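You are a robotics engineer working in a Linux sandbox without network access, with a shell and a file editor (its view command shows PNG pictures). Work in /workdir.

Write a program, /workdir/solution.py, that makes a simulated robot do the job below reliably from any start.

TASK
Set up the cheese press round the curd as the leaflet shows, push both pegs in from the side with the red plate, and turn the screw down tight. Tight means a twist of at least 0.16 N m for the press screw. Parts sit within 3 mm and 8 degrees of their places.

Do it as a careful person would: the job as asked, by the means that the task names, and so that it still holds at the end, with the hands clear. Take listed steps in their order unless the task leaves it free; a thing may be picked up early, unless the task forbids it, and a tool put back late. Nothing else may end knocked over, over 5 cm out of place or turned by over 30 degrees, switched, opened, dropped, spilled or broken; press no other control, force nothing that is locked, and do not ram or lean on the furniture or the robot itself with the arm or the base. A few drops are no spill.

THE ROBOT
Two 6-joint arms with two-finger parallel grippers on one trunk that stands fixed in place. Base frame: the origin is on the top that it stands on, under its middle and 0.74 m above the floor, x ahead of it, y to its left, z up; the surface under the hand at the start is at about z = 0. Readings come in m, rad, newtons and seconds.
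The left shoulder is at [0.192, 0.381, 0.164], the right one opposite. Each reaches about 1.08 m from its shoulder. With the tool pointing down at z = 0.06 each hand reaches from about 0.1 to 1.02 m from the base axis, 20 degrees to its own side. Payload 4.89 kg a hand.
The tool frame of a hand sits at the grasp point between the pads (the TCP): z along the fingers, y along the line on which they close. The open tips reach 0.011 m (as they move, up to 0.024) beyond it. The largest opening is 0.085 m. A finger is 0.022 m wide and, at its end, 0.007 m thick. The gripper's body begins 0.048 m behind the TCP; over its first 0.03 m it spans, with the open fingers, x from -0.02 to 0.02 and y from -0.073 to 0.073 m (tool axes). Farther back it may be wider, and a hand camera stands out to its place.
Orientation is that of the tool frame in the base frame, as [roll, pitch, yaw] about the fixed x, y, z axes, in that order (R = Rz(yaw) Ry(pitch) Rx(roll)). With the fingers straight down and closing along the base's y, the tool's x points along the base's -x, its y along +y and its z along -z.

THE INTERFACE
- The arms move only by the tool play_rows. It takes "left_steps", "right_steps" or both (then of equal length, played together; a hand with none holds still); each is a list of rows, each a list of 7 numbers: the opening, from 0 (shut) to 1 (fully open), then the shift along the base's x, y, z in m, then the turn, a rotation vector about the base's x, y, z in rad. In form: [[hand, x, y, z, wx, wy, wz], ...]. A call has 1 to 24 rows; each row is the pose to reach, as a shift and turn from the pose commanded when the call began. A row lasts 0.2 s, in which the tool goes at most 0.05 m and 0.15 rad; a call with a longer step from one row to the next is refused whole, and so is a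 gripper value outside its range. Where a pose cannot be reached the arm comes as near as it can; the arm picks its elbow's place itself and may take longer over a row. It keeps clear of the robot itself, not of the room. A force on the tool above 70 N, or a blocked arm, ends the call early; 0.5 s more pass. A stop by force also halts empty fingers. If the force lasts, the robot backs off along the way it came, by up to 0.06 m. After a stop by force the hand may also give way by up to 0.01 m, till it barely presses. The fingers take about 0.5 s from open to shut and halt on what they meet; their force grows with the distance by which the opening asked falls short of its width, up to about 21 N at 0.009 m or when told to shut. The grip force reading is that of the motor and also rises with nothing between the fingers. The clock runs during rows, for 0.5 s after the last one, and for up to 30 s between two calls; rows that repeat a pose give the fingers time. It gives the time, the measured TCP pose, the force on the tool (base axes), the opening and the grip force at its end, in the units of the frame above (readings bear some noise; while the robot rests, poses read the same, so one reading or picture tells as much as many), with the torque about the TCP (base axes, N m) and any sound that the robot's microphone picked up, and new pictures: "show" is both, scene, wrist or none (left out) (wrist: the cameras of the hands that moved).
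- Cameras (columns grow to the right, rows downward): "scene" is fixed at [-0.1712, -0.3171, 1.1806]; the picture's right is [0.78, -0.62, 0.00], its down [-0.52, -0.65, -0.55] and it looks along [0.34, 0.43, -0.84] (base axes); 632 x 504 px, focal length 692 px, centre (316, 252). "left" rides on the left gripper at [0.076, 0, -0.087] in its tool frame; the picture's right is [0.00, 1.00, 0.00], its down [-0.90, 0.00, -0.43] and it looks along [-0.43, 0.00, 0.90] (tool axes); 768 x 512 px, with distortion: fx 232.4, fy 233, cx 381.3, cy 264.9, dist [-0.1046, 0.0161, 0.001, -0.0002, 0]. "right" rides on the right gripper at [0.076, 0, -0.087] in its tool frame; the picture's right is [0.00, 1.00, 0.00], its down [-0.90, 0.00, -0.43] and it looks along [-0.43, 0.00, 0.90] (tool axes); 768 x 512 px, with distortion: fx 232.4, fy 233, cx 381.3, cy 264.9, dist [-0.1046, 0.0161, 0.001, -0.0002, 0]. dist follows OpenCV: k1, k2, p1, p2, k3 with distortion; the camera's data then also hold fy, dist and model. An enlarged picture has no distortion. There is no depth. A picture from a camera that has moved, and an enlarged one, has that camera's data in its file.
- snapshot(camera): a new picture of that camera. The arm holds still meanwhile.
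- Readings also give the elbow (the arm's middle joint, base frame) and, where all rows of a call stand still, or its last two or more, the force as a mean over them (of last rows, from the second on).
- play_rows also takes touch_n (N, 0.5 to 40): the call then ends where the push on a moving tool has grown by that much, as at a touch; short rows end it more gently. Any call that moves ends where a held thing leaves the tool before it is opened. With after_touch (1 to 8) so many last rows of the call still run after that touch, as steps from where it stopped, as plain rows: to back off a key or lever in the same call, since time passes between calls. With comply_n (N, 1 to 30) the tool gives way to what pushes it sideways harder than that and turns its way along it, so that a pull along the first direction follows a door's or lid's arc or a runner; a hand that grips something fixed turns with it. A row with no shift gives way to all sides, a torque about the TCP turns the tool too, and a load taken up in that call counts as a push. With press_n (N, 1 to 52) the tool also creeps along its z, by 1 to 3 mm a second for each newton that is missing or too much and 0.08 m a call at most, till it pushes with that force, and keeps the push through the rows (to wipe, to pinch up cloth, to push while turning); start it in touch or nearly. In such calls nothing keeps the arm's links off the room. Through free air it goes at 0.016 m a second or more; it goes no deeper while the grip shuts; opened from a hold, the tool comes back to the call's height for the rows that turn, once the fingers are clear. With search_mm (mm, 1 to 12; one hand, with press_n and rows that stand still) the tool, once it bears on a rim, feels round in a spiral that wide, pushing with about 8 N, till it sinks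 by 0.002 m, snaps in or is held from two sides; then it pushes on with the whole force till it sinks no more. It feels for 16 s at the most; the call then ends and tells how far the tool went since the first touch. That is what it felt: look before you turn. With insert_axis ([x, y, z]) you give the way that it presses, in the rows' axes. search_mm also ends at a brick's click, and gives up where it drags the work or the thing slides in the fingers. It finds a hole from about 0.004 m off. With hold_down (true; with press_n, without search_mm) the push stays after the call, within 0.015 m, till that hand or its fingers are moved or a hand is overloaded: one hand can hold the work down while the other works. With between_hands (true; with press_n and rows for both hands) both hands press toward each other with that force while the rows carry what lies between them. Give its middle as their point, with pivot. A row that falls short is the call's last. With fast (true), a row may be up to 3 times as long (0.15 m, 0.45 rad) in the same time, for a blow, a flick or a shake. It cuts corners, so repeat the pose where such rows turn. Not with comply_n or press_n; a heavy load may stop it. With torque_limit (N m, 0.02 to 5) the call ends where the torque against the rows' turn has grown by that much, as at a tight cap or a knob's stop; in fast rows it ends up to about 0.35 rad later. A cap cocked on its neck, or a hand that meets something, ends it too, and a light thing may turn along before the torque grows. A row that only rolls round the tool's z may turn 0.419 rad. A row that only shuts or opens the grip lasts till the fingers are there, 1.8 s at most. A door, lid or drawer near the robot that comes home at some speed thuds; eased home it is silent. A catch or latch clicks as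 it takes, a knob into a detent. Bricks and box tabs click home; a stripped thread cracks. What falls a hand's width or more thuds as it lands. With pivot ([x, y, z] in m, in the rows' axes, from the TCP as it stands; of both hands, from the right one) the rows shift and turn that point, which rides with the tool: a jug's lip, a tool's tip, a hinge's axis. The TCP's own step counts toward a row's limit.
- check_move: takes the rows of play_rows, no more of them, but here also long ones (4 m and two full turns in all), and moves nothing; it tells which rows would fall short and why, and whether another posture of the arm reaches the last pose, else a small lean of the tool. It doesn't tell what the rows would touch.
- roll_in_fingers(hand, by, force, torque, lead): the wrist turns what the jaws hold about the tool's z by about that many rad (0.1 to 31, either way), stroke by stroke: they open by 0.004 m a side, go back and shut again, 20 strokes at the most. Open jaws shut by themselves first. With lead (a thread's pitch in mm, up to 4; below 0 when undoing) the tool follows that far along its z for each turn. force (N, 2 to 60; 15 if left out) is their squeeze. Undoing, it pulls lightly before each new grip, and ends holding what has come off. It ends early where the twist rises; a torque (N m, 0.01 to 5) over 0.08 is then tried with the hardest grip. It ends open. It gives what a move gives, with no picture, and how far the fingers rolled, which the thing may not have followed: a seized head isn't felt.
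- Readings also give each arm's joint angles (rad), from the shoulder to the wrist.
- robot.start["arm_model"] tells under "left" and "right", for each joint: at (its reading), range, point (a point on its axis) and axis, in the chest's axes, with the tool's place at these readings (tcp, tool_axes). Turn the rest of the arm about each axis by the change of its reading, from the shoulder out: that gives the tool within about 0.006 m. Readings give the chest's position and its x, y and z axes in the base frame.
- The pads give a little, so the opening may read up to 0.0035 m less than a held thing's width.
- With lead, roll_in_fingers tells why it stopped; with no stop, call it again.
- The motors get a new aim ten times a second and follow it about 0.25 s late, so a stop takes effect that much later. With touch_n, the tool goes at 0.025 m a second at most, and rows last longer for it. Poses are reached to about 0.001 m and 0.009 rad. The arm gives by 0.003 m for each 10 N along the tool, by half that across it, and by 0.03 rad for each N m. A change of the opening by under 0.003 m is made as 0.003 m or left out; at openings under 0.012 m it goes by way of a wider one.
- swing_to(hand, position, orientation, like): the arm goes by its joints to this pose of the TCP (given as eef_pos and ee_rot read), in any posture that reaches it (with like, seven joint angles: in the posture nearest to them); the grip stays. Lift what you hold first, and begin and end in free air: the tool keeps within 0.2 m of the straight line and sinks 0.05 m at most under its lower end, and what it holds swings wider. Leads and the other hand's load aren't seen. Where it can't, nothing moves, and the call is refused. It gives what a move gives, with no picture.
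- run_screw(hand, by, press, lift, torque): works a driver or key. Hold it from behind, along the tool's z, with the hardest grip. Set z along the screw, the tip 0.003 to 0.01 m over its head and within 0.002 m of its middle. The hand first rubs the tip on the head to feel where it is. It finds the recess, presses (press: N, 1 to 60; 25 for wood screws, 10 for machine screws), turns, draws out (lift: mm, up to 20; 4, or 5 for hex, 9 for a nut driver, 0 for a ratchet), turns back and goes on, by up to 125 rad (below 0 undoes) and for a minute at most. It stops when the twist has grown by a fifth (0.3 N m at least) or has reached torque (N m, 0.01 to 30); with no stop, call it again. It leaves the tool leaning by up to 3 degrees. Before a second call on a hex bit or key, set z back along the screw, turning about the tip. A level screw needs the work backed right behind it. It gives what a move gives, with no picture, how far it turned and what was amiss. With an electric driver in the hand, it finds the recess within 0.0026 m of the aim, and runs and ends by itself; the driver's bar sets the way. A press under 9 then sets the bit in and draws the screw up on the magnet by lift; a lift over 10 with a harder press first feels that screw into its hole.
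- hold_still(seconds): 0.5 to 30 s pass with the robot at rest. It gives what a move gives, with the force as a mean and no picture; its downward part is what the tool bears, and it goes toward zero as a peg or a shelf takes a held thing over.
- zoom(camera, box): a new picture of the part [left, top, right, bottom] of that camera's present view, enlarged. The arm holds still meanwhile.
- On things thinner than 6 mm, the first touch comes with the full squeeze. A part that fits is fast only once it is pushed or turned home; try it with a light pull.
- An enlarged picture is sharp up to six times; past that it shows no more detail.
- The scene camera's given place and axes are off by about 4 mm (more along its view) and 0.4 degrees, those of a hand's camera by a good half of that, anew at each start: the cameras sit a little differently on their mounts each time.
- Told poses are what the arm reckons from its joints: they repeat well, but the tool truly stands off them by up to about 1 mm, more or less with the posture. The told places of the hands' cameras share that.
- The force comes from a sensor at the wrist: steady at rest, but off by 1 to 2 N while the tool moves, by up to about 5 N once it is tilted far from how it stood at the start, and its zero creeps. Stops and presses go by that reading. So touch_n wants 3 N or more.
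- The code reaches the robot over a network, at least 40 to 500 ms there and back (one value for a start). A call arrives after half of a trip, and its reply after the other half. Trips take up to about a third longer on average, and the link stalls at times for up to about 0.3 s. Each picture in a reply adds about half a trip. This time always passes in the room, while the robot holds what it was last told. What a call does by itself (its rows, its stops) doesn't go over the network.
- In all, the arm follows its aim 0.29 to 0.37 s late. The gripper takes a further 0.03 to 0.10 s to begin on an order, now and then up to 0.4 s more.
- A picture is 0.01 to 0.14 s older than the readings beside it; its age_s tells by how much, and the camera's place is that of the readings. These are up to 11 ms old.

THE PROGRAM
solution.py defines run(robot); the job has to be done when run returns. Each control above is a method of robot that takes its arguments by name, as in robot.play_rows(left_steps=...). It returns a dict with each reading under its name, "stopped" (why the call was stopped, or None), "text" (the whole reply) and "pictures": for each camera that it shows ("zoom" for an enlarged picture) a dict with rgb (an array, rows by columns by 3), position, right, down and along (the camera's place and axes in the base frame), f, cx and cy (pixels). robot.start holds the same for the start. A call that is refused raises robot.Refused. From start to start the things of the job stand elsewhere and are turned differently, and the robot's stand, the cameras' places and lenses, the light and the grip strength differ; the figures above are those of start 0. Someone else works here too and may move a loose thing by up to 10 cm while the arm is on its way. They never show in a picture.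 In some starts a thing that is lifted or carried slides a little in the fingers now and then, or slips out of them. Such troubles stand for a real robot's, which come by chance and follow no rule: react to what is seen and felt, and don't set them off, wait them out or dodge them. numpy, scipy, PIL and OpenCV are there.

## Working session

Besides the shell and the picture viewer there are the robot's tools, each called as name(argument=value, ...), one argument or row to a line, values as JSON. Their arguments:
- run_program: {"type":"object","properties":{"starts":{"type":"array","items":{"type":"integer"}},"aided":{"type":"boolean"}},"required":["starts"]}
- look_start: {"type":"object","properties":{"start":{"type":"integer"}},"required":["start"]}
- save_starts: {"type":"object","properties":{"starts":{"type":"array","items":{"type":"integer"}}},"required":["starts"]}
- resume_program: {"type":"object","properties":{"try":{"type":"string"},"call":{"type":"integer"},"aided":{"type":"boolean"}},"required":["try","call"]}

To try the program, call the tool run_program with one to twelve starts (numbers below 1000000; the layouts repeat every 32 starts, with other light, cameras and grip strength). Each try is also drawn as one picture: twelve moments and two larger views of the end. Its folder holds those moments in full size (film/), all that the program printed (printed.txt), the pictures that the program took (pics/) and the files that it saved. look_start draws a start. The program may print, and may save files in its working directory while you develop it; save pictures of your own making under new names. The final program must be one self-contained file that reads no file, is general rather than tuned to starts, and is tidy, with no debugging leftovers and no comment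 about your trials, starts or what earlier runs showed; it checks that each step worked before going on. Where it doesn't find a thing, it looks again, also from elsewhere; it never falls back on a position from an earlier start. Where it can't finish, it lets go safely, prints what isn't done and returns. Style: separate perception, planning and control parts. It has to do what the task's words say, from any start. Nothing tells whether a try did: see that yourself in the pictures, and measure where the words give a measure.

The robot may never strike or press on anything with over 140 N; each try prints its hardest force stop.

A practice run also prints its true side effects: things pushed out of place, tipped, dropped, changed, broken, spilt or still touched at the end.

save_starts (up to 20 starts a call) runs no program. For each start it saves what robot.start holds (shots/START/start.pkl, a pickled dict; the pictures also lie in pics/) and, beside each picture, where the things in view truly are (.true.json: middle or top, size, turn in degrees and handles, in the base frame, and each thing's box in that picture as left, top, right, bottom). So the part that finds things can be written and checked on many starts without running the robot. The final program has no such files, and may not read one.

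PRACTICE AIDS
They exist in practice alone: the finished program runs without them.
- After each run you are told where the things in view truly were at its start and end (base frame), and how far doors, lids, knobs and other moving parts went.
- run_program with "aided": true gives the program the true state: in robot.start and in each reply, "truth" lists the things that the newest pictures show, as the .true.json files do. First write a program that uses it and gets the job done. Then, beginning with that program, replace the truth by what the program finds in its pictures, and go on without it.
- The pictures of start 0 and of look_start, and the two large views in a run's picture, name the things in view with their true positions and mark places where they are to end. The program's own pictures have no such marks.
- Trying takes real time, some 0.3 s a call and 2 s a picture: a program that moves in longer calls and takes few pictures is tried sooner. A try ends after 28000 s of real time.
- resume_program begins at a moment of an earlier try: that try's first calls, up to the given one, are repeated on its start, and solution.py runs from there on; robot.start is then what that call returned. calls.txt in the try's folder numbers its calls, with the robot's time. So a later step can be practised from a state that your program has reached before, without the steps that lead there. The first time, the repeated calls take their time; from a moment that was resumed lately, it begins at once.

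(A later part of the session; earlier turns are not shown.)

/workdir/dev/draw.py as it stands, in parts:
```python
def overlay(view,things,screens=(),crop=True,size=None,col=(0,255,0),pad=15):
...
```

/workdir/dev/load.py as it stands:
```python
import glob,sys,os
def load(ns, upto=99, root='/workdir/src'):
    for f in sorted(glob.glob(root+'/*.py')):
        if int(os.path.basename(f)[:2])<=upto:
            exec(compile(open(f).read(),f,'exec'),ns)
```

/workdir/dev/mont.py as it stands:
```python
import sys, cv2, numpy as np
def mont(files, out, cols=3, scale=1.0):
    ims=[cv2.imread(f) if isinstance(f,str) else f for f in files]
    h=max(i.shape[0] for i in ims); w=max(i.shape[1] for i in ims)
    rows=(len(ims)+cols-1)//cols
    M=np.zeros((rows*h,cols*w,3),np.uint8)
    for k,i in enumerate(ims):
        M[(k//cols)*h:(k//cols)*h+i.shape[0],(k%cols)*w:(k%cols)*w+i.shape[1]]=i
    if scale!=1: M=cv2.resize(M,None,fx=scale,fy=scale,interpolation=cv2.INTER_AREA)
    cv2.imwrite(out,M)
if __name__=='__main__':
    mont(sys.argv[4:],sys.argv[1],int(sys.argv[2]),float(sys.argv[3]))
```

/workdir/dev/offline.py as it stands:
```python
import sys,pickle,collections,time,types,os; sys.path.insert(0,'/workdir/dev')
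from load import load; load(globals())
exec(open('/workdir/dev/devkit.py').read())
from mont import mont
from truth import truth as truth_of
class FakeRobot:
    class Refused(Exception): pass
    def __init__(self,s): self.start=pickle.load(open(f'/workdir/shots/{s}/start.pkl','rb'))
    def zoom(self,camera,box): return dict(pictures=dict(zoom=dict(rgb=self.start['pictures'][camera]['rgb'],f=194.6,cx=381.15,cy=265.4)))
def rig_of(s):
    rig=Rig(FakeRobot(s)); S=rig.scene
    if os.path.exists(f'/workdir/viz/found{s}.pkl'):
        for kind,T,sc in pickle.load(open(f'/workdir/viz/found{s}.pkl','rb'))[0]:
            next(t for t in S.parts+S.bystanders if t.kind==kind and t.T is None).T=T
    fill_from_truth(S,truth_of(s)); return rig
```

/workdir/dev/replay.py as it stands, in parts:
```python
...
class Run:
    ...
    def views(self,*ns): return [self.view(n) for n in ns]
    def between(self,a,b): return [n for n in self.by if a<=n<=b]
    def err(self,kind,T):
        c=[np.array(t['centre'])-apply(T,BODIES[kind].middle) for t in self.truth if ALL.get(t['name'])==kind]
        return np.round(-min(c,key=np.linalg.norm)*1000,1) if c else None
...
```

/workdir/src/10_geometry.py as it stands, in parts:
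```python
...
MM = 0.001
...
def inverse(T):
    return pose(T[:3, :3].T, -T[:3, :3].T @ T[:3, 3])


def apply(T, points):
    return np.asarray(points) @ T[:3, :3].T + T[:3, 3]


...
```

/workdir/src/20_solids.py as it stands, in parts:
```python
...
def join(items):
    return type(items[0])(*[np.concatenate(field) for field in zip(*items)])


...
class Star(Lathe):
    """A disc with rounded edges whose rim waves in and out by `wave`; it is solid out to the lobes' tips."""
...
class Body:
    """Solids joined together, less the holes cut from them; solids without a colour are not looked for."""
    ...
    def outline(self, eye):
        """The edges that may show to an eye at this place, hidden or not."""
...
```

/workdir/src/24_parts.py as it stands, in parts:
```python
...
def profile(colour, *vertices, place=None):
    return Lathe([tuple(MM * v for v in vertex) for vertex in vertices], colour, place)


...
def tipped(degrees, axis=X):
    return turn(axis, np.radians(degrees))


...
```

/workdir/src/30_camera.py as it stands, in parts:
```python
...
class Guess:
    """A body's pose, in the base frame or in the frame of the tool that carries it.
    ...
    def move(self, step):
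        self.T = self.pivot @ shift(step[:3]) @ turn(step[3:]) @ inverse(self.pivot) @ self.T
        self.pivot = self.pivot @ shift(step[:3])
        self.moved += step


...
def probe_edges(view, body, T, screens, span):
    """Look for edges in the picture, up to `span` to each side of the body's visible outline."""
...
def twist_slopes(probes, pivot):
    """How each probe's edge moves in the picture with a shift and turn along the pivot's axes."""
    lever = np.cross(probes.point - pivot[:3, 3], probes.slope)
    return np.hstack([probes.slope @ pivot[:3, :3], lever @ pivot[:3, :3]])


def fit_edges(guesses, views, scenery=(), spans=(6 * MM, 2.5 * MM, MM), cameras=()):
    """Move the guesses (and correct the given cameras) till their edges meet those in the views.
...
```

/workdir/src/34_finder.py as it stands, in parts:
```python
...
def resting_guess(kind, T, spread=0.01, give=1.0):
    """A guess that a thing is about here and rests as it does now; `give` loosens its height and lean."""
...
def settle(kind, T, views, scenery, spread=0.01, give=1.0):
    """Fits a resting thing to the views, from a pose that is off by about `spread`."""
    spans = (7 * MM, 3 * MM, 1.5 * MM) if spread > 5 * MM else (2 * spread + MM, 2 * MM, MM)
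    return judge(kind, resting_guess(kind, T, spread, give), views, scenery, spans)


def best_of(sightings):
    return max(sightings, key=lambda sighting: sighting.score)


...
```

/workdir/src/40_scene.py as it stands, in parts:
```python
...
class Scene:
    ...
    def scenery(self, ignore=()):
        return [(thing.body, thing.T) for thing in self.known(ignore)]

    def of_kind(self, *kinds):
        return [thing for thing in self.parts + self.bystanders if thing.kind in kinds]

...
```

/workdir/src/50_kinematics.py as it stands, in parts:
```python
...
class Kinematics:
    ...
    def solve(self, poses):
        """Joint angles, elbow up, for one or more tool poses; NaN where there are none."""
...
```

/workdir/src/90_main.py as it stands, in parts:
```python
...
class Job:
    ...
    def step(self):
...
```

```bash
cd /workdir && ls /tmp/*.py; cat /tmp/x.py | head -70; cat runs/026_start3/log.txt | cut -c1-170 | tail -70; python -c "
import pickle
s=pickle.load(open('shots/3/start.pkl','rb'))
print(s['arm_model']['left']['range'], s['arm_model']['right']['range'])"
```

```text
/tmp/a.py
/tmp/d.py
/tmp/r.py
/tmp/x.py
def _peek(arm, tag=''):
    t = arm.rig.robot.snapshot(camera='scene')
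    s = [(mm(u['centre']).tolist(), u['yaw']) for u in t['truth'] if u['name'] in ('cheese press base', 'press screw', 'locking peg')]
    log('PEEK', tag, mm(arm.tool[:3, 3]), arm.reading('force'), arm.reading('moment'), f'{arm.gap*1000:.1f}', s)
def _roll(self, angle, torque, pitch):
    arm = self
    def rolled(T, a): return T @ shift(0, 0, a * pitch / 2 / np.pi) @ turn(Z, a)
    def back():
        arm.grip(0.066); q = arm.joints[5]; sign = 1 if arm.name == 'left' else -1
        T = arm.aim; a = -2.5 - sign * q * SIGN[0]
        arm.follow([[T @ turn(Z, b) for b in np.linspace(0, a, 20)[1:]]]); arm.grip(0)
    q0 = arm.joints[5]; arm.go(arm.aim @ turn(Z, 0.1)); SIGN = [np.sign(arm.joints[5] - q0)]; log('sign', SIGN, arm.name)
    total = 0
    for k in range(7):
        back(); T = arm.aim
        for j in (0, 1):
            poses = [rolled(T, a) for a in 2.5 * j + np.linspace(0, 2.5, 11)[1:]]
            st = arm.play(poses, torque_limit=0.1); total += 2.5
            log(st, total); 
            if st: break
        _peek(arm, f'{total}')
    back(); step = 0.15
    for k in range(110):
        if arm.joints[5] * SIGN[0] > 2.6: back()
        T = rolled(arm.aim, step); arm.play([T, T, T]); total += step; m = arm.reading('moment')[2]
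        log(f'{total:.2f}', arm.reading('moment'), arm.reading('force'), f'{arm.joints[5]:.3f}')
        if abs(m) > 0.06: step = 0.03; _peek(arm); SPY['c'] = SPY.get('c', 0) + 1
        if abs(m) > 1.2 or SPY.get('c', 0) > 22: break
    arm.grip(0.066); _peek(arm); raise Unfinished('test')
Arm.roll = _roll
[472 872s c2] None 30.0
[473 872s c2] PEEK 30.0 [360.9 304.8 217.4] [-0.7  0.1  1. ] [ 0.03 -0.08  0.03] 51.5 [([362.0, 306.0, 21.0], -88.0), ([346.0, 393.0, 182.0], -86.0), ([359.0, 217.0, 182.
[477 884s c2]     grip gap 51.2 f36.6
[478 888s c2] None 32.5
[479 890s c2] None 35.0
[480 890s c2] PEEK 35.0 [360.9 304.7 216.1] [-0.1 -0.2 -0.1] [0.09 0.04 0.04] 51.2 [([362.0, 306.0, 21.0], -88.0), ([346.0, 393.0, 182.0], -86.0), ([359.0, 217.0, 182.0],
[484 903s c2]     grip gap 46.5 f36.8
[485 904s c2] 35.15 [ 0.   -0.01  0.03] [-0.1  0.6  0.7] 2.340
[486 906s c2] 35.30 [0.13 0.   0.02] [ 0.3 -0.3  0.1] 2.192
[487 907s c2] 35.45 [ 0.03 -0.08  0.02] [0.  0.7 0.1] 2.046
[488 908s c2] 35.60 [ 0.08 -0.05  0.02] [-0.3  0.2  0.6] 1.895
[489 910s c2] 35.75 [ 0.19 -0.01  0.02] [ 0.3 -0.6  0.7] 1.745
[490 911s c2] 35.90 [ 0.02 -0.03  0.03] [0.1 0.8 0.5] 1.592
[491 912s c2] 36.05 [ 0.07 -0.05  0.02] [-0.1  0.5  0.1] 1.443
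[492 914s c2] 36.20 [ 0.15 -0.07  0.01] [-0.1 -0.1  0.5] 1.295
[493 915s c2] 36.35 [ 0.08 -0.01  0.03] [ 0.2  0.3 -1. ] 1.147
[494 916s c2] 36.50 [ 0.14 -0.15  0.02] [-0.5  0.   0.2] 0.997
[495 918s c2] 36.65 [ 0.09 -0.07  0.02] [0.1 0.2 1. ] 0.843
[496 919s c2] 36.80 [ 0.17 -0.03  0.02] [ 0.  -0.2  0.4] 0.700
[497 920s c2] 36.95 [ 0.13 -0.07  0.02] [-0.2 -0.6  0.3] 0.545
[498 922s c2] 37.10 [0.14 0.03 0.01] [ 0.5 -1.  -0.1] 0.394
[499 923s c2] 37.25 [0.16 0.1  0.02] [ 0.8 -1.2  0.1] 0.248
[500 925s c2] 37.40 [ 0.09 -0.04  0.07] [-0.3 -0.8  0. ] 0.099
[501 925s c2] PEEK  [361.  305.1 215.6] [-0.3 -0.8  0. ] [ 0.09 -0.04  0.07] 45.1 [([362.0, 306.0, 21.0], -88.0), ([346.0, 393.0, 182.0], -86.0), ([358.0, 217.0, 182.0], 
[502 926s c2] 37.43 [ 0.11 -0.07  0.1 ] [-0.6 -0.6  0.1] 0.073
[503 926s c2] PEEK  [361.  305.1 215.7] [-0.6 -0.6  0.1] [ 0.11 -0.07  0.1 ] 45.1 [([362.0, 306.0, 21.0], -88.0), ([346.0, 393.0, 182.0], -86.0), ([358.0, 217.0, 182.0], 
[504 928s c2] 37.46 [ 0.08 -0.17  0.1 ] [-1.2 -0.3  0.6] 0.042
[505 928s c2] PEEK  [361.  305.2 215.8] [-1.2 -0.3  0.6] [ 0.08 -0.17  0.1 ] 45.1 [([362.0, 306.0, 21.0], -88.0), ([347.0, 393.0, 182.0], -87.0), ([357.0, 217.0, 182.0], 
[506 929s c2] 37.49 [ 0.15 -0.02  0.12] [ 0.  -0.7  1.4] 0.007
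[507 929s c2] PEEK  [361.1 305.2 215.9] [ 0.  -0.7  1.4] [ 0.15 -0.02  0.12] 45.1 [([362.0, 306.0, 21.0], -88.0), ([348.0, 393.0, 182.0], -87.0), ([356.0, 217.0, 183.0], 
[508 931s c2] 37.52 [ 0.14 -0.12  0.12] [-0.2 -0.4  0.1] -0.017
[509 931s c2] PEEK  [361.1 304.8 216. ] [-0.2 -0.4  0.1] [ 0.14 -0.12  0.12] 45.1 [([362.0, 306.0, 21.0], -88.0), ([348.0, 393.0, 182.0], -88.0), ([356.0, 217.0, 183.0], 
[510 932s c2] 37.55 [-0.1  -0.22  0.16] [0.4 0.3 0.3] -0.049
[511 932s c2] PEEK  [361.6 304.8 215.8] [0.4 0.3 0.3] [-0.1  -0.22  0.16] 45.1 [([362.0, 306.0, 21.0], -88.0), ([348.0, 393.0, 182.0], -88.0), ([356.0, 217.0, 183.0], -91
[512 934s c2] 37.58 [ 0.04 -0.02  0.19] [ 1.1 -0.9  0.5] -0.073
[513 934s c2] PEEK  [360.9 305.5 216.1] [ 1.1 -0.9  0.5] [ 0.04 -0.02  0.19] 45.1 [([362.0, 306.0, 21.0], -88.0), ([347.0, 394.0, 182.0], -88.0), ([356.0, 218.0, 183.0], 
[514 935s c2] 37.61 [ 0.19 -0.22  0.2 ] [-0.5 -0.7  0.6] -0.108
[515 935s c2] PEEK  [361.  305.1 216.1] [-0.5 -0.7  0.6] [ 0.19 -0.22  0.2 ] 45.1 [([362.0, 306.0, 21.0], -88.0), ([348.0, 393.0, 182.0], -88.0), ([356.0, 217.0, 183.0], 
[516 937s c2] 37.64 [ 0.2  -0.11  0.22] [-0.4 -1.3  0.5] -0.138
[517 937s c2] PEEK  [361.3 305.2 216.1] [-0.4 -1.3  0.5] [ 0.2  -0.11  0.22] 45.1 [([362.0, 306.0, 21.0], -88.0), ([348.0, 393.0, 182.0], -88.0), ([356.0, 217.0, 183.0], 
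[518 938s c2] 37.67 [ 0.12 -0.04  0.22] [-0.3 -1.   0.8] -0.168
[519 938s c2] PEEK  [361.4 305.2 216.1] [-0.3 -1.   0.8] [ 0.12 -0.04  0.22] 45.1 [([362.0, 306.0, 21.0], -88.0), ([348.0, 393.0, 182.0], -88.0), ([356.0, 217.0, 182.0], 
[520 940s c2] 37.70 [0.12 0.06 0.25] [ 0.2 -1.   0.6] -0.194
[521 940s c2] PEEK  [361.4 305.2 216.1] [ 0.2 -1.   0.6] [0.12 0.06 0.25] 45.1 [([362.0, 306.0, 21.0], -88.0), ([348.0, 393.0, 182.0], -88.0), ([356.0, 217.0, 182.0], -91
[522 941s c2] 37.73 [ 0.11 -0.01  0.27] [-0.3 -0.9  0.3] -0.220
[523 941s c2] PEEK  [361.3 305.2 216.1] [-0.3 -0.9  0.3] [ 0.11 -0.01  0.27] 45.1 [([362.0, 306.0, 21.0], -88.0), ([348.0, 393.0, 182.0], -88.0), ([356.0, 217.0, 182.0], 
[524 943s c2] 37.76 [ 0.14 -0.02  0.3 ] [-0.4 -1.1  0.1] -0.251
[525 943s c2] PEEK  [361.3 305.2 216.1] [-0.4 -1.1  0.1] [ 0.14 -0.02  0.3 ] 45.1 [([362.0, 306.0, 21.0], -88.0), ([348.0, 393.0, 182.0], -88.0), ([356.0, 217.0, 182.0], 
[526 944s c2] 37.79 [0.06 0.03 0.31] [ 0.  -0.7  0.1] -0.286
[527 944s c2] PEEK  [361.3 305.2 216.1] [ 0.  -0.7  0.1] [0.06 0.03 0.31] 45.1 [([362.0, 306.0, 21.0], -88.0), ([348.0, 394.0, 182.0], -88.0), ([356.0, 217.0, 182.0], -91
[528 946s c2] 37.82 [-0.05  0.03  0.3 ] [0.  0.1 0.5] -0.312
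[529 946s c2] PEEK  [361.3 305.2 216.1] [0.  0.1 0.5] [-0.05  0.03  0.3 ] 45.1 [([362.0, 306.0, 21.0], -88.0), ([348.0, 394.0, 182.0], -88.0), ([356.0, 217.0, 182.0], -91
[530 947s c2] 37.85 [ 0.14 -0.06  0.29] [-0.6 -1.1 -0.1] -0.339
[531 947s c2] PEEK  [361.3 305.2 216.1] [-0.6 -1.1 -0.1] [ 0.14 -0.06  0.29] 45.1 [([362.0, 306.0, 21.0], -88.0), ([348.0, 394.0, 182.0], -88.0), ([356.0, 217.0, 182.0], 
[532 949s c2] 37.88 [0.07 0.   0.69] [ 0.  -0.9  0.4] -0.363
[533 949s c2] PEEK  [361.3 305.2 216.2] [ 0.  -0.9  0.4] [0.07 0.   0.69] 44.8 [([362.0, 306.0, 21.0], -88.0), ([349.0, 394.0, 183.0], -88.0), ([355.0, 218.0, 183.0], -91
[534 950s c2] 37.91 [0.14 0.05 1.06] [ 0.3 -1.5  0.4] -0.382
[535 950s c2] PEEK  [361.3 305.3 216.2] [ 0.3 -1.5  0.4] [0.14 0.05 1.06] 45.1 [([361.0, 306.0, 21.0], -88.0), ([349.0, 394.0, 183.0], -89.0), ([354.0, 218.0, 183.0], -91
[536 952s c2] 37.94 [ 0.18 -0.07  1.06] [-0.5 -1.8  0.8] -0.412
[537 952s c2] PEEK  [361.  305.1 216.2] [-0.5 -1.8  0.8] [ 0.18 -0.07  1.06] 45.1 [([361.0, 305.0, 21.0], -89.0), ([351.0, 394.0, 183.0], -90.0), ([352.0, 218.0, 183.0], 
[538 953s c2] 37.97 [0.   0.01 0.99] [-1.  -0.1 -0.1] -0.440
[539 953s c2] PEEK  [360.8 305.5 216.2] [-1.  -0.1 -0.1] [0.   0.01 0.99] 45.1 [([360.0, 306.0, 21.0], -91.0), ([353.0, 395.0, 183.0], -92.0), ([349.0, 218.0, 183.0], -94
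[540 955s c2] 38.00 [ 0.11 -0.07  1.11] [-1.4 -0.7  0.4] -0.469
[541 955s c2] PEEK  [360.7 305.7 216.2] [-1.4 -0.7  0.4] [ 0.11 -0.07  1.11] 45.1 [([360.0, 306.0, 21.0], -92.0), ([356.0, 395.0, 183.0], -93.0), ([347.0, 219.0, 183.0], 
[542 956s c2] 38.03 [ 0.13 -0.03  1.09] [-0.1 -0.9  0.1] -0.499
[543 956s c3] PEEK  [361.  305.4 216.2] [-0.1 -0.9  0.1] [ 0.13 -0.03  1.09] 45.1 [([361.0, 306.0, 21.0], -94.0), ([359.0, 395.0, 183.0], -95.0), ([345.0, 219.0, 183.0], 
[544 958s c3] 38.06 [0.18 0.01 1.03] [ 0.9 -0.8  0.3] -0.532
[545 958s c3] PEEK  [360.6 305.2 216.3] [ 0.9 -0.8  0.3] [0.18 0.01 1.03] 45.1 [([360.0, 306.0, 21.0], -96.0), ([361.0, 395.0, 183.0], -97.0), ([341.0, 220.0, 183.0], -99
[547 960s c3] PEEK  [360.5 305.3 216. ] [-0.9 -0.1  0.3] [ 0.05 -0.1  -0.02] 66.1 [([360.0, 306.0, 21.0], -96.0), ([356.0, 395.0, 182.0], -94.0), ([347.0, 219.0, 182.0], 
[549 967s c3] END
[[-2.96706, 2.96706], [-1.65806, 1.95477], [0.0, 0.0], [0.03491, 2.86234], [-1.15192, 4.76475], [-2.96706, 2.96706], [-3.05433, 3.05433]] [[-2.96706, 2.96706], [-1.65806, 1.95477], [0.0, 0.0], [0.03491, 2.86234], [-1.15192, 4.76475], [-2.96706, 2.96706], [-3.05433, 3.05433]]
```

```bash
cd /workdir && cat dev/measure.py; tail -25 dev/dims.py; cat dev/draw.py; grep -n "screw" runs/024_start3/log.txt | cut -c1-150
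```

```text
import sys,pickle,types,time; sys.path.insert(0,'/workdir/dev')
from load import load; load(globals())
from mont import mont
exec(open('/workdir/dev/dims.py').read()); exec(open('/workdir/dev/draw.py').read())
NS=types.SimpleNamespace
data,truth=pickle.load(open('/workdir/runs/005_start2/views.pkl','rb'))
cams={h:Camera([2*MM]*3+[0.004]*3) for h in ('left','right')}
FING=Body([box(12,5,-28,12,cy=s*47) for s in(-1,1)]+[box(16,16,-70,-24,cy=s*57) for s in(-1,1)]+[box(20,40,-100,-50)])
def views(n,i=0): return [View(d['pic'],cams[d['hand']],screens=[(FING,d['tool'])]) for d in data if d['name']==n and d['i']==i]
def T0(t,body):
    yaw=np.radians(t['yaw']); R=turn(Z,yaw)
    if t['name']=='locking peg': return None
    return shift(t['centre'][0],t['centre'][1],0)@R
def fitdims(n,g,vs,d,fixed=(),spans=(3*MM,1.5*MM,MM,MM),scen=()):
    mk=M[n][1]; keys=[k for k in d if k not in fixed]
    for span in spans:
        g.body=mk(NS(**d)); fit_edges([g],vs,scen,spans=(span,))
        bs=[mk(NS(**{**d,k:d[k]+1e-4})) for k in keys]
        rows=[];ps=[]
        for v in vs:
            pr=probe_edges(v,g.body,g.T,v.screens+list(scen),span)
            if pr is None: continue
            eye=apply(inverse(g.T),v.eye); P=apply(g.T,g.body.outline(eye).point)
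            idx=cKDTree(P).query(pr.point)[1]; cols=[]
            for b in bs:
                Q=apply(g.T,b.outline(eye).point); Q=Q[cKDTree(Q).query(pr.point)[1]]
                dp=(Q-pr.point)/1e-4; dp[np.linalg.norm(dp,axis=1)>0.004]=0
                cols.append(np.sum(dp*pr.slope,1))
            rows.append(np.hstack([twist_slopes(pr,g.pivot),np.array(cols).T])); ps.append(pr)
        J=np.vstack(rows); pr=join(ps); doubt=np.concatenate([g.doubt,[1.5]*len(keys)]); step=np.zeros(len(doubt))
        for width in np.geomspace(0.6*span,0.2*span,14):
            sg=np.maximum(width*pr.scale,0.9); sh=pr.strength*np.exp(-0.5*((pr.offsets-(J@step)[:,None])/sg[:,None])**2); tot=sh.sum(1)
            tg=(sh*pr.offsets).sum(1)/(tot+1e-12); w=pr.weight*tot/(tot+0.15)/(sg**2+2)
            H=(J.T*w)@J+np.diag(doubt**-2); step=np.linalg.solve(H,J.T@(w*tg))
        g.move(step[:6])
        for k,s in zip(keys,step[6:]): d[k]+=s
    sd=np.sqrt(np.diag(np.linalg.inv(H)))[6:]
    g.body=mk(NS(**d))
    print(n,' '.join(f'{k}={d[k]:.2f}({s:.2f})' for k,s in zip(keys,sd)),'sup %.2f'%g.support,np.round(apply(g.T,g.body.middle),4))
TAB=[0.01,0.01,0.0003,0.002,0.002,0.3]
if __name__=='__main__':
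    n='cheese press base'; t=[t for t in truth if t['name']==n][0]; d=dict(M[n][0]); vs=views(n)
    g=Guess(M[n][1](NS(**d)),T0(t,None),TAB); t0=time.time()
    fit_edges([g],vs,cameras=list(cams.values())); print(time.time()-t0,len(vs),g.support)
    for it in range(3):
        fitdims(n,g,vs,d,fixed=('hx','hy','rh'))
        fit_edges([g],vs,cameras=list(cams.values()),spans=(1.5*MM,MM))
    for c in cams.values(): print(np.round(c.correction[:3,3]*1000,2),np.round(rotvec_between(np.eye(4),c.correction)*1000,2))
    for v in vs:
        h=Guess(g.body,g.T,[0.01,0.01,1e-5,1e-5,1e-5,0.3]); fit_edges([h],[v],spans=(2*MM,MM)); print(np.round(h.moved[[0,1,5]]*1000,2),round(h.support,2),end=' ')
    pickle.dump({h:c.correction for h,c in cams.items()},open('/workdir/dev/cams2.pkl','wb'))
    mont([overlay(v,[(g.body,g.T)],size=(760,520)) for v in vs[1:9:2]],'/workdir/viz/a.png',2)
  lambda d: Body([box(d.hx,d.hy,0,d.h,r=d.r),Lathe(mm((d.ri,d.h),(d.ro,d.h),(d.ro,d.rh),(d.ri,d.rh))),box(d.px,0.5,d.p0,d.p1,cy=-d.hy)],
     [box(d.ax,d.ay,12,d.h,cx=s*d.sx) for s in (-1,1)]))
M['cross beam']=(dict(hx=112,hy=18,h=24,r=2.5,sx=88,ax=9.6,ay=10.5,nr=14,nh=29,ni=6.2,nc=7.8),
  lambda d: Body([box(d.hx,d.hy,0,d.h,r=d.r),Lathe(mm((d.ni,d.h),(d.nr,d.h),(d.nr,d.nh),(d.nc,d.nh),(d.ni,d.nh-1.5)))],
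     [box(d.ax,d.ay,0,d.h,cx=s*d.sx) for s in (-1,1)]+[cylinder(d.ni*MM,-MM,30*MM)]))
M['press post']=(dict(hx=14,hy=15,r=2.5,z0=22,z1=141,ax=8,ay=10,bx=8,by=10,bi=2,bh=3,pz=172,pr=5),
  lambda d: Body([box(d.hx,d.hy,d.z0,d.z1,r=d.r),box(d.ax,d.ay,0,d.z0),box(d.bx,d.by,d.z1,191,bevel=(d.bi,d.bh))],
     [cylinder(d.pr*MM,-d.by*MM,d.by*MM,place=shift(0,0,d.pz*MM)@ALONG_Y)]))
M['whey dish']=(dict(r0=49,r1=57,ri=55.5,rf=48,zf=2,rr=39,rh=5,h=24),
  lambda d: Body([Lathe(mm((0,0),(d.r0,0),(d.r1,d.h),(d.ri,d.h),(d.rf,d.zf),(d.rr+2,d.zf),(d.rr+2,d.rh),(d.rr,d.rh),(d.rr,d.zf),(0,d.zf)))]))
M['drainer']=(dict(r0=38,r1=38,rc=35.5,ri=34,zc=15,zf=8,h=18),
  lambda d: Body([Lathe(mm((0,0),(d.r0,0),(d.r1,d.h),(d.rc,d.h),(d.ri,d.zc),(d.ri,d.zf),(0,d.zf)))]))
M['round curd']=(dict(r=28,h=36,q=3),
  lambda d: Body([Lathe(mm((0,0),(d.r,0,d.q),(d.r,d.h,d.q),(0,d.h)))]))
M['mould hoop']=(dict(r=33,ri=30,h=52,rb=30),
  lambda d: Body([Lathe(mm((d.rb,0),(d.r,0),(d.r,d.h),(d.ri,d.h)))]))
M['follower']=(dict(r=29.3,h=8,k=11,kc=10,kz=31,H=33),
  lambda d: Body([Lathe(mm((0,0),(d.r,0),(d.r,d.h),(d.k,d.h),(d.k,d.kz),(d.kc,d.H),(0,d.H)))]))
M['pressure block']=(dict(r=20,r1=19,h=24,q=2,b=11,H=26),
  lambda d: Body([Lathe(mm((0,0),(d.r,0),(d.r1,d.h,d.q),(d.b,d.h),(d.b,d.H),(0,d.H)))]))
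M['locking peg']=(dict(rt=2.5,zt=4,rs=4,zh=45,rh=8,c=1.5,L=61),
  lambda d: Body([Lathe(mm((0,0),(d.rt,0),(d.rs,d.zt),(d.rs,d.zh),(d.rh-d.c,d.zh),(d.rh,d.zh+d.c),(d.rh,d.L-d.c),(d.rh-d.c,d.L),(0,d.L)))],spacing=1.5*MM))
M['press screw']=(dict(rs=6,zh=62,rh=10,zk=71,L=88,rl=8,dl=18,q=2.5),
  lambda d: Body([Lathe(mm((0,0),(d.rs-1,0),(d.rs,1),(d.rs,d.zh),(0,d.zh))),cylinder(d.rh*MM,d.zh*MM,d.zk*MM),cylinder(0.0195,d.zk*MM,d.L*MM,rounding=d.q*MM)]+
     [cylinder(d.rl*MM,d.zk*MM,d.L*MM,rounding=d.q*MM,place=turn(Z,k*np.pi/3)@shift(d.dl*MM,0,0)) for k in range(6)],spacing=2*MM))
def overlay(view,things,screens=(),crop=True,size=None,col=(0,255,0),pad=15):
    im=view.rgb[...,::-1].copy(); allp=[]
    for body,T in things:
        o=body.outline(apply(inverse(T),view.eye)); p=apply(T,o.point); n=o.normal@T[:3,:3].T
        k=~hidden(p+0.3*MM*n,view.eye,list(things)+list(screens)+view.screens)
        allp.append((view.project(p[k]),o.weight[k]))
    uv=np.vstack([a for a,w in allp]); w=np.concatenate([w for a,w in allp]); ok=view.shows(uv,0); uv=uv[ok]; w=w[ok]
    lo=np.zeros(2,int); s=1
    if crop and len(uv):
        lo=np.maximum(uv.min(0)-pad,0).astype(int); hi=np.minimum(uv.max(0)+pad,view.size).astype(int)
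        im=im[lo[1]:hi[1],lo[0]:hi[0]]
    if size:
        s=min(size[0]/im.shape[1],size[1]/im.shape[0]); im=cv2.resize(im,None,fx=s,fy=s,interpolation=cv2.INTER_CUBIC if s>1 else cv2.INTER_AREA)
    for (u,v),ww in zip((uv-lo+0.5)*s-0.5,w):
        if ww>0.1: cv2.circle(im,(int(round(u*16)),int(round(v*16))),14,col if ww>0.8 else (255,0,255),-1,cv2.LINE_AA,4)
    return im
4:[53 87s c40] |     found | peg 0.95 [ 0.56 -0.04] | peg 0.94 [0.21 0.15] | curd 0.88 [0.31 0.67] | follower 0.80 [0.15 0.27] | post 0.77 [0.48 0.37]
56:[159 315s c64]     refit screw 0.57 v3 d[-0.   0.6  0. ] r22 e[ 0.5  0.5 -1.4]
57:[159 315s c78] |     found | screw 0.57 [0.25 0.07]
224:[395 701s c105] == screw screw left cost 0.60 g0.00 w52/70 tilt 31 side 0 at [0.249 0.065 0.015] park -1.0
225:[399 712s c105]     refit screw 0.62 v1 d[0. 0. 0.] r0 e[ 0.6  0.5 -1.3]
226:[400 712s c106] |     found | screw 0.52 [0.25 0.06]
228:[402 715s c106]     refit screw 0.64 v1 d[0. 0. 0.] r0 e[ 0.4 -0.3 -1.6]
229:[403 715s c107] |     found | screw 0.55 [0.25 0.06]
233:[409 726s c107]     held screw 0.76 d[ 1.1 -1.   1.1] r[  3.  40. -19.] e[ 1.7 -0.6 -1.2]
234:[413 736s c108]     held screw 0.81 d[-1.2 -0.   1.6] r[ 1.  7. -0.] e[ 2.5  0.4 -2.1]
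237:[416 738s c108]     held screw 0.80 d[0.2 0.  0.3] r[ 1. 13. -1.] e[ 3.1  0.9 -2.3]
241:[419 746s c108]   pushed screw [-1.2  0.4  1.7]
242:[423 751s c108]     refit screw 0.56 v1 d[-1.4 -0.5  1.5] r36 e[-0.4 -0.4 -0.1]
243:[423 751s c108]   seat screw True [0.4 1.1 7.2]
246:[427 756s c109]   screw gap 8.7 e[ 0.9 -0.2 -2.7]
253:[436 932s c109] TROUBLE the screw is not where it was put
257:[446 954s c114]     refit screw 0.28 v4 d[0. 0. 0.] r0 e[-0.7  0.2  6.8]
269:[458 982s c116]   screw gap -2.1 e[ 0.4  0.2 -2.6]
274:[465 1003s c116]   screw gap -2.3 e[ 0.6 -0.7 -2.9]
276:[476 1028s c118]     refit screw 0.55 v4 d[-0.9  0.5  0.9] r4 e[-0.1 -0.4 -2. ]
```

```bash
cd /workdir && cat > dev/screwfit.py <<'E'
exec(open('/workdir/dev/replay.py').read())
NS=types.SimpleNamespace
def mk(d): return Body([profile("steel", (0, 0), (d.rt, 0), (d.rt, 3), (d.rs, 4), (d.rs, d.zh), (0, d.zh)),
                   profile("black", (0, d.zh), (d.rh, d.zh), (d.rh, d.zk), (0, d.zk)),
                   Star(d.rk * MM, d.zk * MM, d.L * MM, d.q * MM, 6, d.w * MM, "black")], spacing=2 * MM)
def fitdims(groups,d,fixed=(),spans=(2*MM,1.5*MM,MM,MM)):
    keys=[k for k in d if k not in fixed]; n=len(groups)
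    for span in spans:
        body=mk(NS(**d)); bs=[mk(NS(**{**d,k:d[k]+1e-4})) for k in keys]; rows=[];ps=[]
        for gi,(g,vs,scen) in enumerate(groups):
            g.body=body; g.moved[:]=0; fit_edges([g],vs,scen,spans=(span,))
            for v in vs:
                pr=probe_edges(v,g.body,g.T,v.screens+list(scen),span)
                if pr is None: continue
                eye=apply(inverse(g.T),v.eye); cols=[]
                for b in bs:
                    Q=apply(g.T,b.outline(eye).point); Q=Q[cKDTree(Q).query(pr.point)[1]]
                    dp=(Q-pr.point)/1e-4; dp[np.linalg.norm(dp,axis=1)>0.004]=0
                    cols.append(np.sum(dp*pr.slope,1))
                J=np.zeros((len(pr.point),6*n+len(keys))); J[:,6*gi:6*gi+6]=twist_slopes(pr,g.pivot); J[:,6*n:]=np.array(cols).T
                rows.append(J); ps.append(pr)
        J=np.vstack(rows); pr=join(ps); doubt=np.concatenate([g.doubt for g,_,_ in groups]+[[1.5]*len(keys)]); step=np.zeros(len(doubt))
        for width in np.geomspace(0.6*span,0.2*span,14):
            sg=np.maximum(width*pr.scale,0.9); sh=pr.strength*np.exp(-0.5*((pr.offsets-(J@step)[:,None])/sg[:,None])**2); tot=sh.sum(1)
            tg=(sh*pr.offsets).sum(1)/(tot+1e-12); w=pr.weight*tot/(tot+0.15)/(sg**2+2)
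            H=(J.T*w)@J+np.diag(doubt**-2); step=np.linalg.solve(H,J.T@(w*tg))
        for gi,(g,_,_) in enumerate(groups): g.move(step[6*gi:6*gi+6])
        for k,s in zip(keys,step[6*n:]): d[k]+=s
        sd=np.sqrt(np.diag(np.linalg.inv(H)))[6*n:]
        print(' '.join(f'{k}={d[k]:.2f}({s:.2f})' for k,s in zip(keys,sd)),[round(g.support,2) for g,_,_ in groups])
groups=[];meta=[]
for name,a,b in (('024_start7',473,488),('024_start3',463,476),('024_start3',423,427),('024_start7',462,466),('024_start7',437,441),('024_start3',399,403)):
    R=Run(name); ns=R.between(a,b); vs=R.views(*ns); S=R.rig.scene; th=S.of_kind('screw')[0]
    scen=S.scenery([th]); T=th.T
    T=best_of(settle('screw',T@tipped(k,Z),vs,scen,0.002,3) for k in (0,15,30,45)).T
    groups.append((Guess(th.body,T,[0.003]*3+[0.03]*3) if T[2,2]>.9 else resting_guess('screw',T,0.003,3),vs,scen)); meta.append(R); print(name,ns,R.err('screw',T))
d=dict(rt=5,rs=5.9,zh=62,rh=9.8,zk=72.5,L=87.5,rk=25.9,q=2,w=2.4)
fitdims(groups,d,fixed=('rt',)); fitdims(groups,d,fixed=('rt',),spans=(MM,MM))
for (g,vs,_),R in zip(groups,meta): print(R.err('screw',g.T))
mont([overlay(vs[0],[(g.body,g.T)],sc,size=(520,420)) for g,vs,sc in groups],'/workdir/viz/a.png',3)
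E
python dev/screwfit.py
```

```text
024_start7 [474, 475, 478, 480, 484, 488] [-0.  -0.2 -1.6]
024_start3 [464, 465, 468, 470, 474, 476] [-0.1 -0.6 -1.8]
024_start3 [423, 426, 427] [ 0.2 -0.2 -0.7]
024_start7 [462, 465, 466] [ 0.1  0.3 -0.5]
024_start7 [437, 438, 440, 441] [ 0.3 -0.1  0.9]
024_start3 [399, 400, 402, 403] [ 0.3 -0.3 -1.3]
rs=5.45(0.03) zh=61.44(0.25) rh=9.71(0.10) zk=73.36(0.30) L=88.69(0.22) rk=25.56(0.05) q=1.88(0.26) w=2.42(0.03) [0.85, 0.78, 0.85, 0.9, 0.84, 0.62]
rs=5.46(0.03) zh=61.30(0.22) rh=9.77(0.07) zk=73.17(0.28) L=88.67(0.20) rk=25.60(0.05) q=2.06(0.24) w=2.44(0.02) [0.87, 0.86, 0.9, 0.92, 0.9, 0.71]
rs=5.40(0.02) zh=61.02(0.20) rh=9.77(0.06) zk=72.68(0.26) L=88.44(0.18) rk=25.63(0.04) q=2.29(0.21) w=2.44(0.02) [0.87, 0.86, 0.9, 0.92, 0.9, 0.7]
rs=5.37(0.02) zh=60.84(0.20) rh=9.76(0.06) zk=72.46(0.25) L=88.30(0.18) rk=25.64(0.04) q=2.37(0.21) w=2.44(0.02) [0.88, 0.85, 0.9, 0.92, 0.9, 0.71]
rs=5.36(0.02) zh=60.76(0.20) rh=9.75(0.06) zk=72.36(0.25) L=88.25(0.18) rk=25.65(0.04) q=2.41(0.21) w=2.45(0.02) [0.88, 0.85, 0.89, 0.92, 0.91, 0.71]
rs=5.35(0.02) zh=60.68(0.20) rh=9.75(0.06) zk=72.27(0.25) L=88.18(0.18) rk=25.65(0.04) q=2.43(0.21) w=2.45(0.02) [0.88, 0.85, 0.89, 0.92, 0.9, 0.71]
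[-0.3 -0.3 -1.5]
[-0.4 -0.8 -1.5]
[ 0.  -0.2 -0.6]
[-0.5  0.3 -0.6]
[0.6 0.4 0.1]
[ 0.6 -0.6 -1.5]
```

```bash
cd /workdir && head -5 runs/024_start14/calls.txt | cut -c1-300; wc -l runs/024_start14/calls.txt; grep -v "refit\|held\|found" runs/024_start14/log.txt | cut -c1-170 | head -70; ls runs/024_start14; cat runs/024_start14/printed.txt
```

```text
1 0.1 s zoom
2 0.2 s zoom
3 0.4 s zoom
4 0.5 s zoom
5 4.8 s play_rows
340 runs/024_start14/calls.txt
[61 144s c45]   calibrate right True 5 [-0.  -1.2  3. ] [-1.6  2.  -1.2]
[75 178s c46]   calibrate left True 5 [0.1 1.1 1.3] [-1.2  0.   1. ]
[75 178s c50] == dish dish left cost 1.27 g0.00 w5/23 tilt 20 side 0 at [0.248 0.421 0.01 ] park -1.0
[84 200s c51]     go touch 5 -> False off[-0.3 -0.2 -0. ] F[-0.6  0.4 -0.7] gap 22.3
[85 202s c51]     grip gap 5.0 f32.7
[92 210s c53]     relocate_press True
[96 214s c54]     relocate_press True
[98 219s c54]     go touch 4 -> True off[-0.5 -0.3  7.1] F[ 0.1 -0.7 -0.1] gap 4.7
[98 219s c54]   pushed dish [0.3 0.4 3.8]
[102 224s c54]   seat dish True [0.  0.4 3.8]
[102 224s c55] == drainer drainer left cost 1.46 g0.00 w76/85 tilt 0 side 0 at [0.276 0.573 0.009] park -1.0
[110 239s c55]     go touch 5 -> False off[ 0.2  0.4 -0.3] F[-0.5 -0.7  0. ] gap 85.3
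[111 241s c55]     grip gap 76.0 f34.9
[122 255s c56]     go touch 4 -> True off[-0.3  0.1  6.9] F[-0.6 -0.2  0.5] gap 76.0
[122 255s c56]   pushed drainer [-0.1  0.3  0.3]
[126 260s c56]   seat drainer True [-0.2  0.3  3.2]
[126 260s c57] == curd curd left cost 1.38 g0.00 w56/74 tilt 0 side 0 at [0.551 0.586 0.018] park -1.0
[134 275s c58]     go touch 5 -> False off[-0.2  0.1 -0.1] F[-0.3 -0.1  0.1] gap 73.4
[135 276s c58]     grip gap 50.8 f2.3
[139 280s c58] -- set_aside 
[141 287s c59]     go touch 4 -> False off[-0.1 -0.2  0.1] F[-0.1  0.7 -0.2] gap 50.8
[144 293s c59] -- look_again [0.5   0.66  0.019]
[158 328s c63] == curd curd left cost 1.84 g0.35 w56/74 tilt 20 side 0 at [0.501 0.661 0.017] park -1.0
[167 347s c63]     go touch 5 -> False off[-0.3  0.3 -0.1] F[ 0.  -0.7 -0.3] gap 73.4
[168 348s c63]     grip gap 51.1 f2.0
[183 371s c68]   pushed curd [0.9 0.2 5.3]
[187 377s c68]   seat curd False [-0.4  6.3  5.6]
[187 377s c68] TROUBLE the curd does not seem to sit right
[187 377s c68] -- look_again [0.332 0.227 0.062]
[198 403s c72]     relocate_press True
[198 403s c100]   seat curd False [-0.6  6.5  5.6]
[198 403s c105] == curd curd right cost 2.74 g0.00 w56/74 tilt 0 side 0 at [0.332 0.227 0.062] park -1.0
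[206 455s c106]     relocate True
[209 458s c107]     relocate False
[209 458s c107] TROUBLE the curd is not where it was seen
[210 463s c107] -- look_again [0.331 0.227 0.063]
[222 494s c125] -- search_table 
[281 619s c192] -- search_table 
[340 763s c231] END
calls.txt
ck0075.pkl
ck0102.pkl
ck0126.pkl
ck0187.pkl
ck0209.pkl
film
film.png
log.txt
looks.pkl
pics
printed.txt
solution.py
trouble: the curd can't be brought to its place as it is held
trouble: the curd can't be brought to its place as it is held
trouble: the curd does not seem to sit right
trouble: the curd is not where it was seen
giving up: the drainer was not found
not done: the drainer is not fitted; the curd is not fitted; the hoop is not fitted; the follower is not fitted; the block is not fitted; the post is not fitted; the post is not fitted; the beam is not fitted; the peg is not fitted; the peg is not fitted; the screw is not fitted; the screw is not tight
```

```bash
cd /workdir && cat > solution.py <<'E'
def run(robot):
    print({k: v for k, v in robot.start.items() if 'eef_pos' in k or 'elbow' in k})
E
```

```text
(no output)
```

resume_program(
  try="024_start14",
  call=222,
  aided=true,
)

```text
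start 14: the program ran to its end; ended at 494 s after 0 calls; force stops 0; side effects: none; picture: runs/027_start14/film.png
truly, at the start (base frame, m): cheese press base middle [0.337, 0.225, 0.021], turned -87.0 degrees; press post middle [0.466, 0.157, 0.096], turned 36.0 degrees; locking peg middle [0.34, -0.135, 0.006], turned 83.0 degrees; press post middle [0.365, 0.045, 0.096], turned -63.0 degrees; locking peg middle [0.553, -0.17, 0.006], turned -63.0 degrees; whey dish middle [0.248, 0.421, 0.012], turned -89.0 degrees; drainer middle [0.276, 0.573, 0.009], turned 68.0 degrees; round curd middle [0.55, 0.586, 0.018], turned -52.0 degrees; mould hoop middle [0.448, 0.413, 0.026], turned 99.0 degrees; follower middle [0.268, 0.041, 0.017], turned 97.0 degrees; pressure block middle [0.126, 0.028, 0.013], turned 142.0 degrees; cross beam middle [0.123, 0.174, 0.015], turned 44.0 degrees; press screw middle [0.293, -0.038, 0.016], turned -82.0 degrees; post holder middle [0.445, -0.04, 0.017], turned -90.0 degrees; leaflet middle [0.615, 0.283, 0.133], turned -89.0 degrees; curd saucer middle [0.41, 0.535, 0.004], turned -90.0 degrees
truly, at the end (base frame, m): cheese press base middle [0.337, 0.225, 0.021], turned -87.0 degrees; press post middle [0.466, 0.157, 0.096], turned 36.0 degrees; locking peg middle [0.34, -0.135, 0.006], turned 83.0 degrees; press post middle [0.365, 0.045, 0.096], turned -63.0 degrees; locking peg middle [0.553, -0.17, 0.006], turned -63.0 degrees; whey dish middle [0.338, 0.225, 0.048], turned 166.0 degrees; drainer middle [0.337, 0.226, 0.049], turned -4.0 degrees; round curd middle [0.332, 0.227, 0.063], turned -94.0 degrees; mould hoop middle [0.448, 0.413, 0.026], turned 99.0 degrees; follower middle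 [0.268, 0.041, 0.017], turned 97.0 degrees; pressure block middle [0.126, 0.028, 0.013], turned 142.0 degrees; cross beam middle [0.123, 0.174, 0.015], turned 44.0 degrees; press screw middle [0.293, -0.038, 0.016], turned -82.0 degrees; garden board middle [0.38, -0.615, 0.011], turned -90.0 degrees; leaflet middle [0.618, -0.615, 0.133], turned -90.0 degrees; sugar stick middle [0.224, -0.615, 0.015], turned 0.0 degrees
{'left_eef_pos': [0.1165, 0.4158, 0.2842], 'left_elbow': [0.428, 0.5719, 0.3129], 'right_eef_pos': [0.4048, -0.7088, 0.342], 'right_elbow': [0.0318, -0.3642, 0.5841]}
```

```bash
cd /workdir && cat > /tmp/a.py <<'E'
exec(open('/workdir/dev/replay.py').read())
R=Run('024_start14')
for l in R.looks:
    if l['n']>=210 and (l['arm']=='left' or l['n']<225):
        st=l['state']; print(l['n'],l['arm'],np.round(st['left_eef_pos'],3),np.round(l['arms'][0]['aim'][:3,3],3),np.round(np.array(st['left_joint angles'])[[0,1,3,4,5,6]],2),np.round(st['left_elbow'],2), l['edge'])
E
python /tmp/a.py; sed -n 218,250p runs/024_start14/calls.txt | tr '\n' ';'
```

```text
214 left [0.354 0.379 0.312] [0.354 0.379 0.312] [-0.61 -0.4   1.95  1.11  1.29  1.87] [-0.07  0.32  0.56] 0.7750000000000001
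216 left [0.278 0.265 0.348] [0.278 0.265 0.348] [ 0.02 -0.72  2.05  1.42  1.5   2.55] [-0.22  0.42  0.48] 0.7750000000000001
220 left [0.195 0.156 0.312] [0.195 0.156 0.312] [ 1.04 -0.43  2.05  1.53  2.08 -2.72] [-0.04  0.57  0.55] 0.7750000000000001
222 left [0.116 0.416 0.284] [0.117 0.416 0.284] [ 2.77 -1.21  2.31  0.59  2.28 -1.29] [0.43 0.57 0.31] 0.7750000000000001
225 left [0.245 0.262 0.322] [0.229 0.179 0.33 ] [ 0.68 -0.67  2.19  1.6   2.13 -1.23] [-0.15  0.58  0.5 ] 0.7750000000000001
227 left [0.433 0.156 0.335] [0.427 0.122 0.338] [ 0.43 -0.02  1.61  1.45  1.78 -0.3 ] [0.05 0.42 0.59] 0.7750000000000001
229 left [0.581 0.241 0.339] [0.578 0.227 0.34 ] [ 0.12  0.21  1.33  1.38  1.65 -0.17] [0.14 0.4  0.58] 0.7750000000000001
231 left [0.339 0.256 0.341] [0.338 0.251 0.341] [ 0.14 -0.46  1.93  1.46  1.61  0.02] [-0.13  0.44  0.54] 0.7750000000000001
233 left [0.57  0.522 0.342] [0.569 0.52  0.342] [-0.42  0.11  1.44  1.42  1.65 -0.47] [0.11 0.43 0.59] 0.7750000000000001
235 left [0.349 0.508 0.341] [0.349 0.507 0.342] [-0.74 -0.54  1.97  1.44  1.58 -0.77] [-0.09  0.27  0.53] 0.7750000000000001
237 left [0.266 0.724 0.342] [0.265 0.723 0.342] [-1.35 -0.36  1.88  1.52  1.57 -1.36] [0.03 0.27 0.56] 0.7750000000000001
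269 left [0.272 0.634 0.342] [0.272 0.634 0.342] [-1.65 -0.72  2.07  1.32  1.17 -1.65] [0.09 0.14 0.48] 0.7750000000000001
271 left [0.445 0.69  0.342] [0.445 0.689 0.342] [-0.99 -0.19  1.79  1.71  1.4  -0.98] [0.02 0.35 0.58] 0.7750000000000001
273 left [0.434 0.396 0.342] [0.434 0.396 0.342] [-0.41 -0.6   2.14  1.91  1.41 -0.38] [-0.16  0.32  0.51] 0.7750000000000001
275 left [0.594 0.365 0.342] [0.594 0.365 0.342] [-0.16  0.01  1.6   1.7   1.56 -0.16] [0.07 0.41 0.59] 0.7750000000000001
277 left [0.402 0.174 0.342] [0.402 0.174 0.342] [ 0.39 -0.39  2.04  2.02  1.72  0.36] [-0.09  0.48  0.56] 0.7750000000000001
279 left [0.204 0.175 0.342] [0.203 0.175 0.342] [ 0.73 -0.68  2.11  1.65  1.76  0.7 ] [-0.15  0.59  0.49] 0.7750000000000001
281 left [ 0.356 -0.005  0.342] [ 0.356 -0.005  0.342] [0.62 0.13 1.4  1.29 1.4  0.6 ] [0.1  0.38 0.59] 0.7750000000000001
283 left [0.203 0.054 0.342] [0.203 0.054 0.342] [ 0.85 -0.29  1.83  1.54  1.57  0.85] [-0.03  0.51  0.57] 0.7750000000000001
285 left [0.417 0.073 0.343] [0.417 0.073 0.343] [0.48 0.01 1.55 1.47 1.52 0.47] [0.06 0.41 0.59] 0.7750000000000001
287 left [0.574 0.207 0.342] [0.574 0.207 0.342] [0.14 0.2  1.34 1.39 1.55 0.14] [0.14 0.4  0.58] 0.7750000000000001
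289 left [0.337 0.242 0.342] [0.337 0.243 0.342] [ 0.15 -0.46  1.93  1.47  1.57  0.15] [-0.13  0.44  0.55] 0.7750000000000001
291 left [0.568 0.517 0.342] [0.568 0.517 0.342] [-0.42  0.11  1.44  1.41  1.64 -0.42] [0.1  0.43 0.59] 0.7750000000000001
293 left [0.349 0.506 0.342] [0.349 0.506 0.342] [-0.75 -0.54  1.97  1.43  1.57 -0.75] [-0.1   0.27  0.53] 0.7750000000000001
295 left [0.265 0.723 0.342] [0.265 0.723 0.342] [-1.35 -0.36  1.87  1.51  1.57 -1.35] [0.03 0.27 0.56] 0.7750000000000001
327 left [0.273 0.634 0.342] [0.273 0.634 0.342] [-1.64 -0.72  2.07  1.33  1.18 -1.64] [0.09 0.14 0.49] 0.7750000000000001
329 left [0.445 0.689 0.342] [0.445 0.689 0.342] [-0.99 -0.19  1.8   1.72  1.4  -0.99] [0.02 0.35 0.58] 0.7750000000000001
331 left [0.433 0.396 0.343] [0.434 0.396 0.343] [-0.41 -0.6   2.13  1.91  1.41 -0.38] [-0.16  0.32  0.52] 0.7750000000000001
333 left [0.594 0.366 0.342] [0.594 0.366 0.342] [-0.16  0.01  1.6   1.71  1.55 -0.16] [0.06 0.41 0.59] 0.7750000000000001
335 left [0.403 0.173 0.342] [0.403 0.174 0.342] [ 0.39 -0.38  2.03  2.01  1.72  0.36] [-0.09  0.47  0.56] 0.7750000000000001
337 left [0.204 0.175 0.342] [0.204 0.175 0.342] [ 0.73 -0.69  2.11  1.65  1.77  0.7 ] [-0.15  0.59  0.49] 0.7750000000000001
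339 left [ 0.356 -0.005  0.342] [ 0.356 -0.005  0.342] [0.62 0.13 1.41 1.29 1.4  0.59] [0.1  0.38 0.58] 0.7750000000000001
218 488.1 s play_rows;219 490.5 s play_rows;220 490.6 s zoom;221 493.9 s play_rows;222 494.0 s zoom;223 514.3 s play_rows;224 517.7 s play_rows;225 517.8 s zoom;226 523.1 s play_rows;227 523.2 s zoom;228 525.8 s play_rows;229 525.9 s zoom;230 528.2 s play_rows;231 528.3 s zoom;232 531.1 s play_rows;233 531.2 s zoom;234 533.5 s play_rows;235 533.6 s zoom;236 535.8 s play_rows;237 535.9 s zoom;238 538.8 s play_rows;239 541.4 s play_rows;240 541.5 s zoom;241 543.7 s play_rows;242 543.8 s zoom;243 546.1 s play_rows;244 546.2 s zoom;245 549.1 s play_rows;246 549.1 s zoom;247 551.4 s play_rows;248 551.5 s zoom;249 553.6 s play_rows;250 553.7 s zoom;
```

resume_program(
  try="024_start14",
  call=224,
  aided=true,
)

```text
start 14: the program ran to its end; ended at 518 s after 0 calls; force stops 0; side effects: hall door was changed; picture: runs/028_start14/film.png
truly, at the start (base frame, m): cheese press base middle [0.337, 0.225, 0.021], turned -87.0 degrees; press post middle [0.466, 0.157, 0.096], turned 36.0 degrees; locking peg middle [0.34, -0.135, 0.006], turned 83.0 degrees; press post middle [0.365, 0.045, 0.096], turned -63.0 degrees; locking peg middle [0.553, -0.17, 0.006], turned -63.0 degrees; whey dish middle [0.248, 0.421, 0.012], turned -89.0 degrees; drainer middle [0.276, 0.573, 0.009], turned 68.0 degrees; round curd middle [0.55, 0.586, 0.018], turned -52.0 degrees; mould hoop middle [0.448, 0.413, 0.026], turned 99.0 degrees; follower middle [0.268, 0.041, 0.017], turned 97.0 degrees; pressure block middle [0.126, 0.028, 0.013], turned 142.0 degrees; cross beam middle [0.123, 0.174, 0.015], turned 44.0 degrees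; press screw middle [0.293, -0.038, 0.016], turned -82.0 degrees; post holder middle [0.445, -0.04, 0.017], turned -90.0 degrees; leaflet middle [0.615, 0.283, 0.133], turned -89.0 degrees; curd saucer middle [0.41, 0.535, 0.004], turned -90.0 degrees
truly, at the end (base frame, m): cheese press base middle [0.337, 0.225, 0.021], turned -87.0 degrees; press post middle [0.466, 0.157, 0.096], turned 36.0 degrees; locking peg middle [0.34, -0.135, 0.006], turned 83.0 degrees; press post middle [0.365, 0.045, 0.096], turned -63.0 degrees; locking peg middle [0.553, -0.17, 0.006], turned -63.0 degrees; whey dish middle [0.338, 0.225, 0.048], turned 166.0 degrees; drainer middle [0.337, 0.226, 0.049], turned -4.0 degrees; round curd middle [0.332, 0.227, 0.063], turned -94.0 degrees; mould hoop middle [0.448, 0.413, 0.026], turned 99.0 degrees; follower middle [0.268, 0.041, 0.017], turned 97.0 degrees; pressure block middle [0.126, 0.028, 0.013], turned 142.0 degrees; cross beam middle [0.123, 0.174, 0.015], turned 44.0 degrees; press screw middle [0.293, -0.038, 0.016], turned -82.0 degrees; garden board middle [0.38, -0.615, 0.011], turned -90.0 degrees; leaflet middle [0.618, -0.615, 0.133], turned -90.0 degrees; sugar stick middle [0.224, -0.615, 0.015], turned 0.0 degrees
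{'left_eef_pos': [0.2452, 0.2621, 0.3219], 'left_elbow': [-0.1499, 0.581, 0.4969], 'right_eef_pos': [0.4044, -0.7091, 0.3416], 'right_elbow': [0.032, -0.3639, 0.5839]}
```

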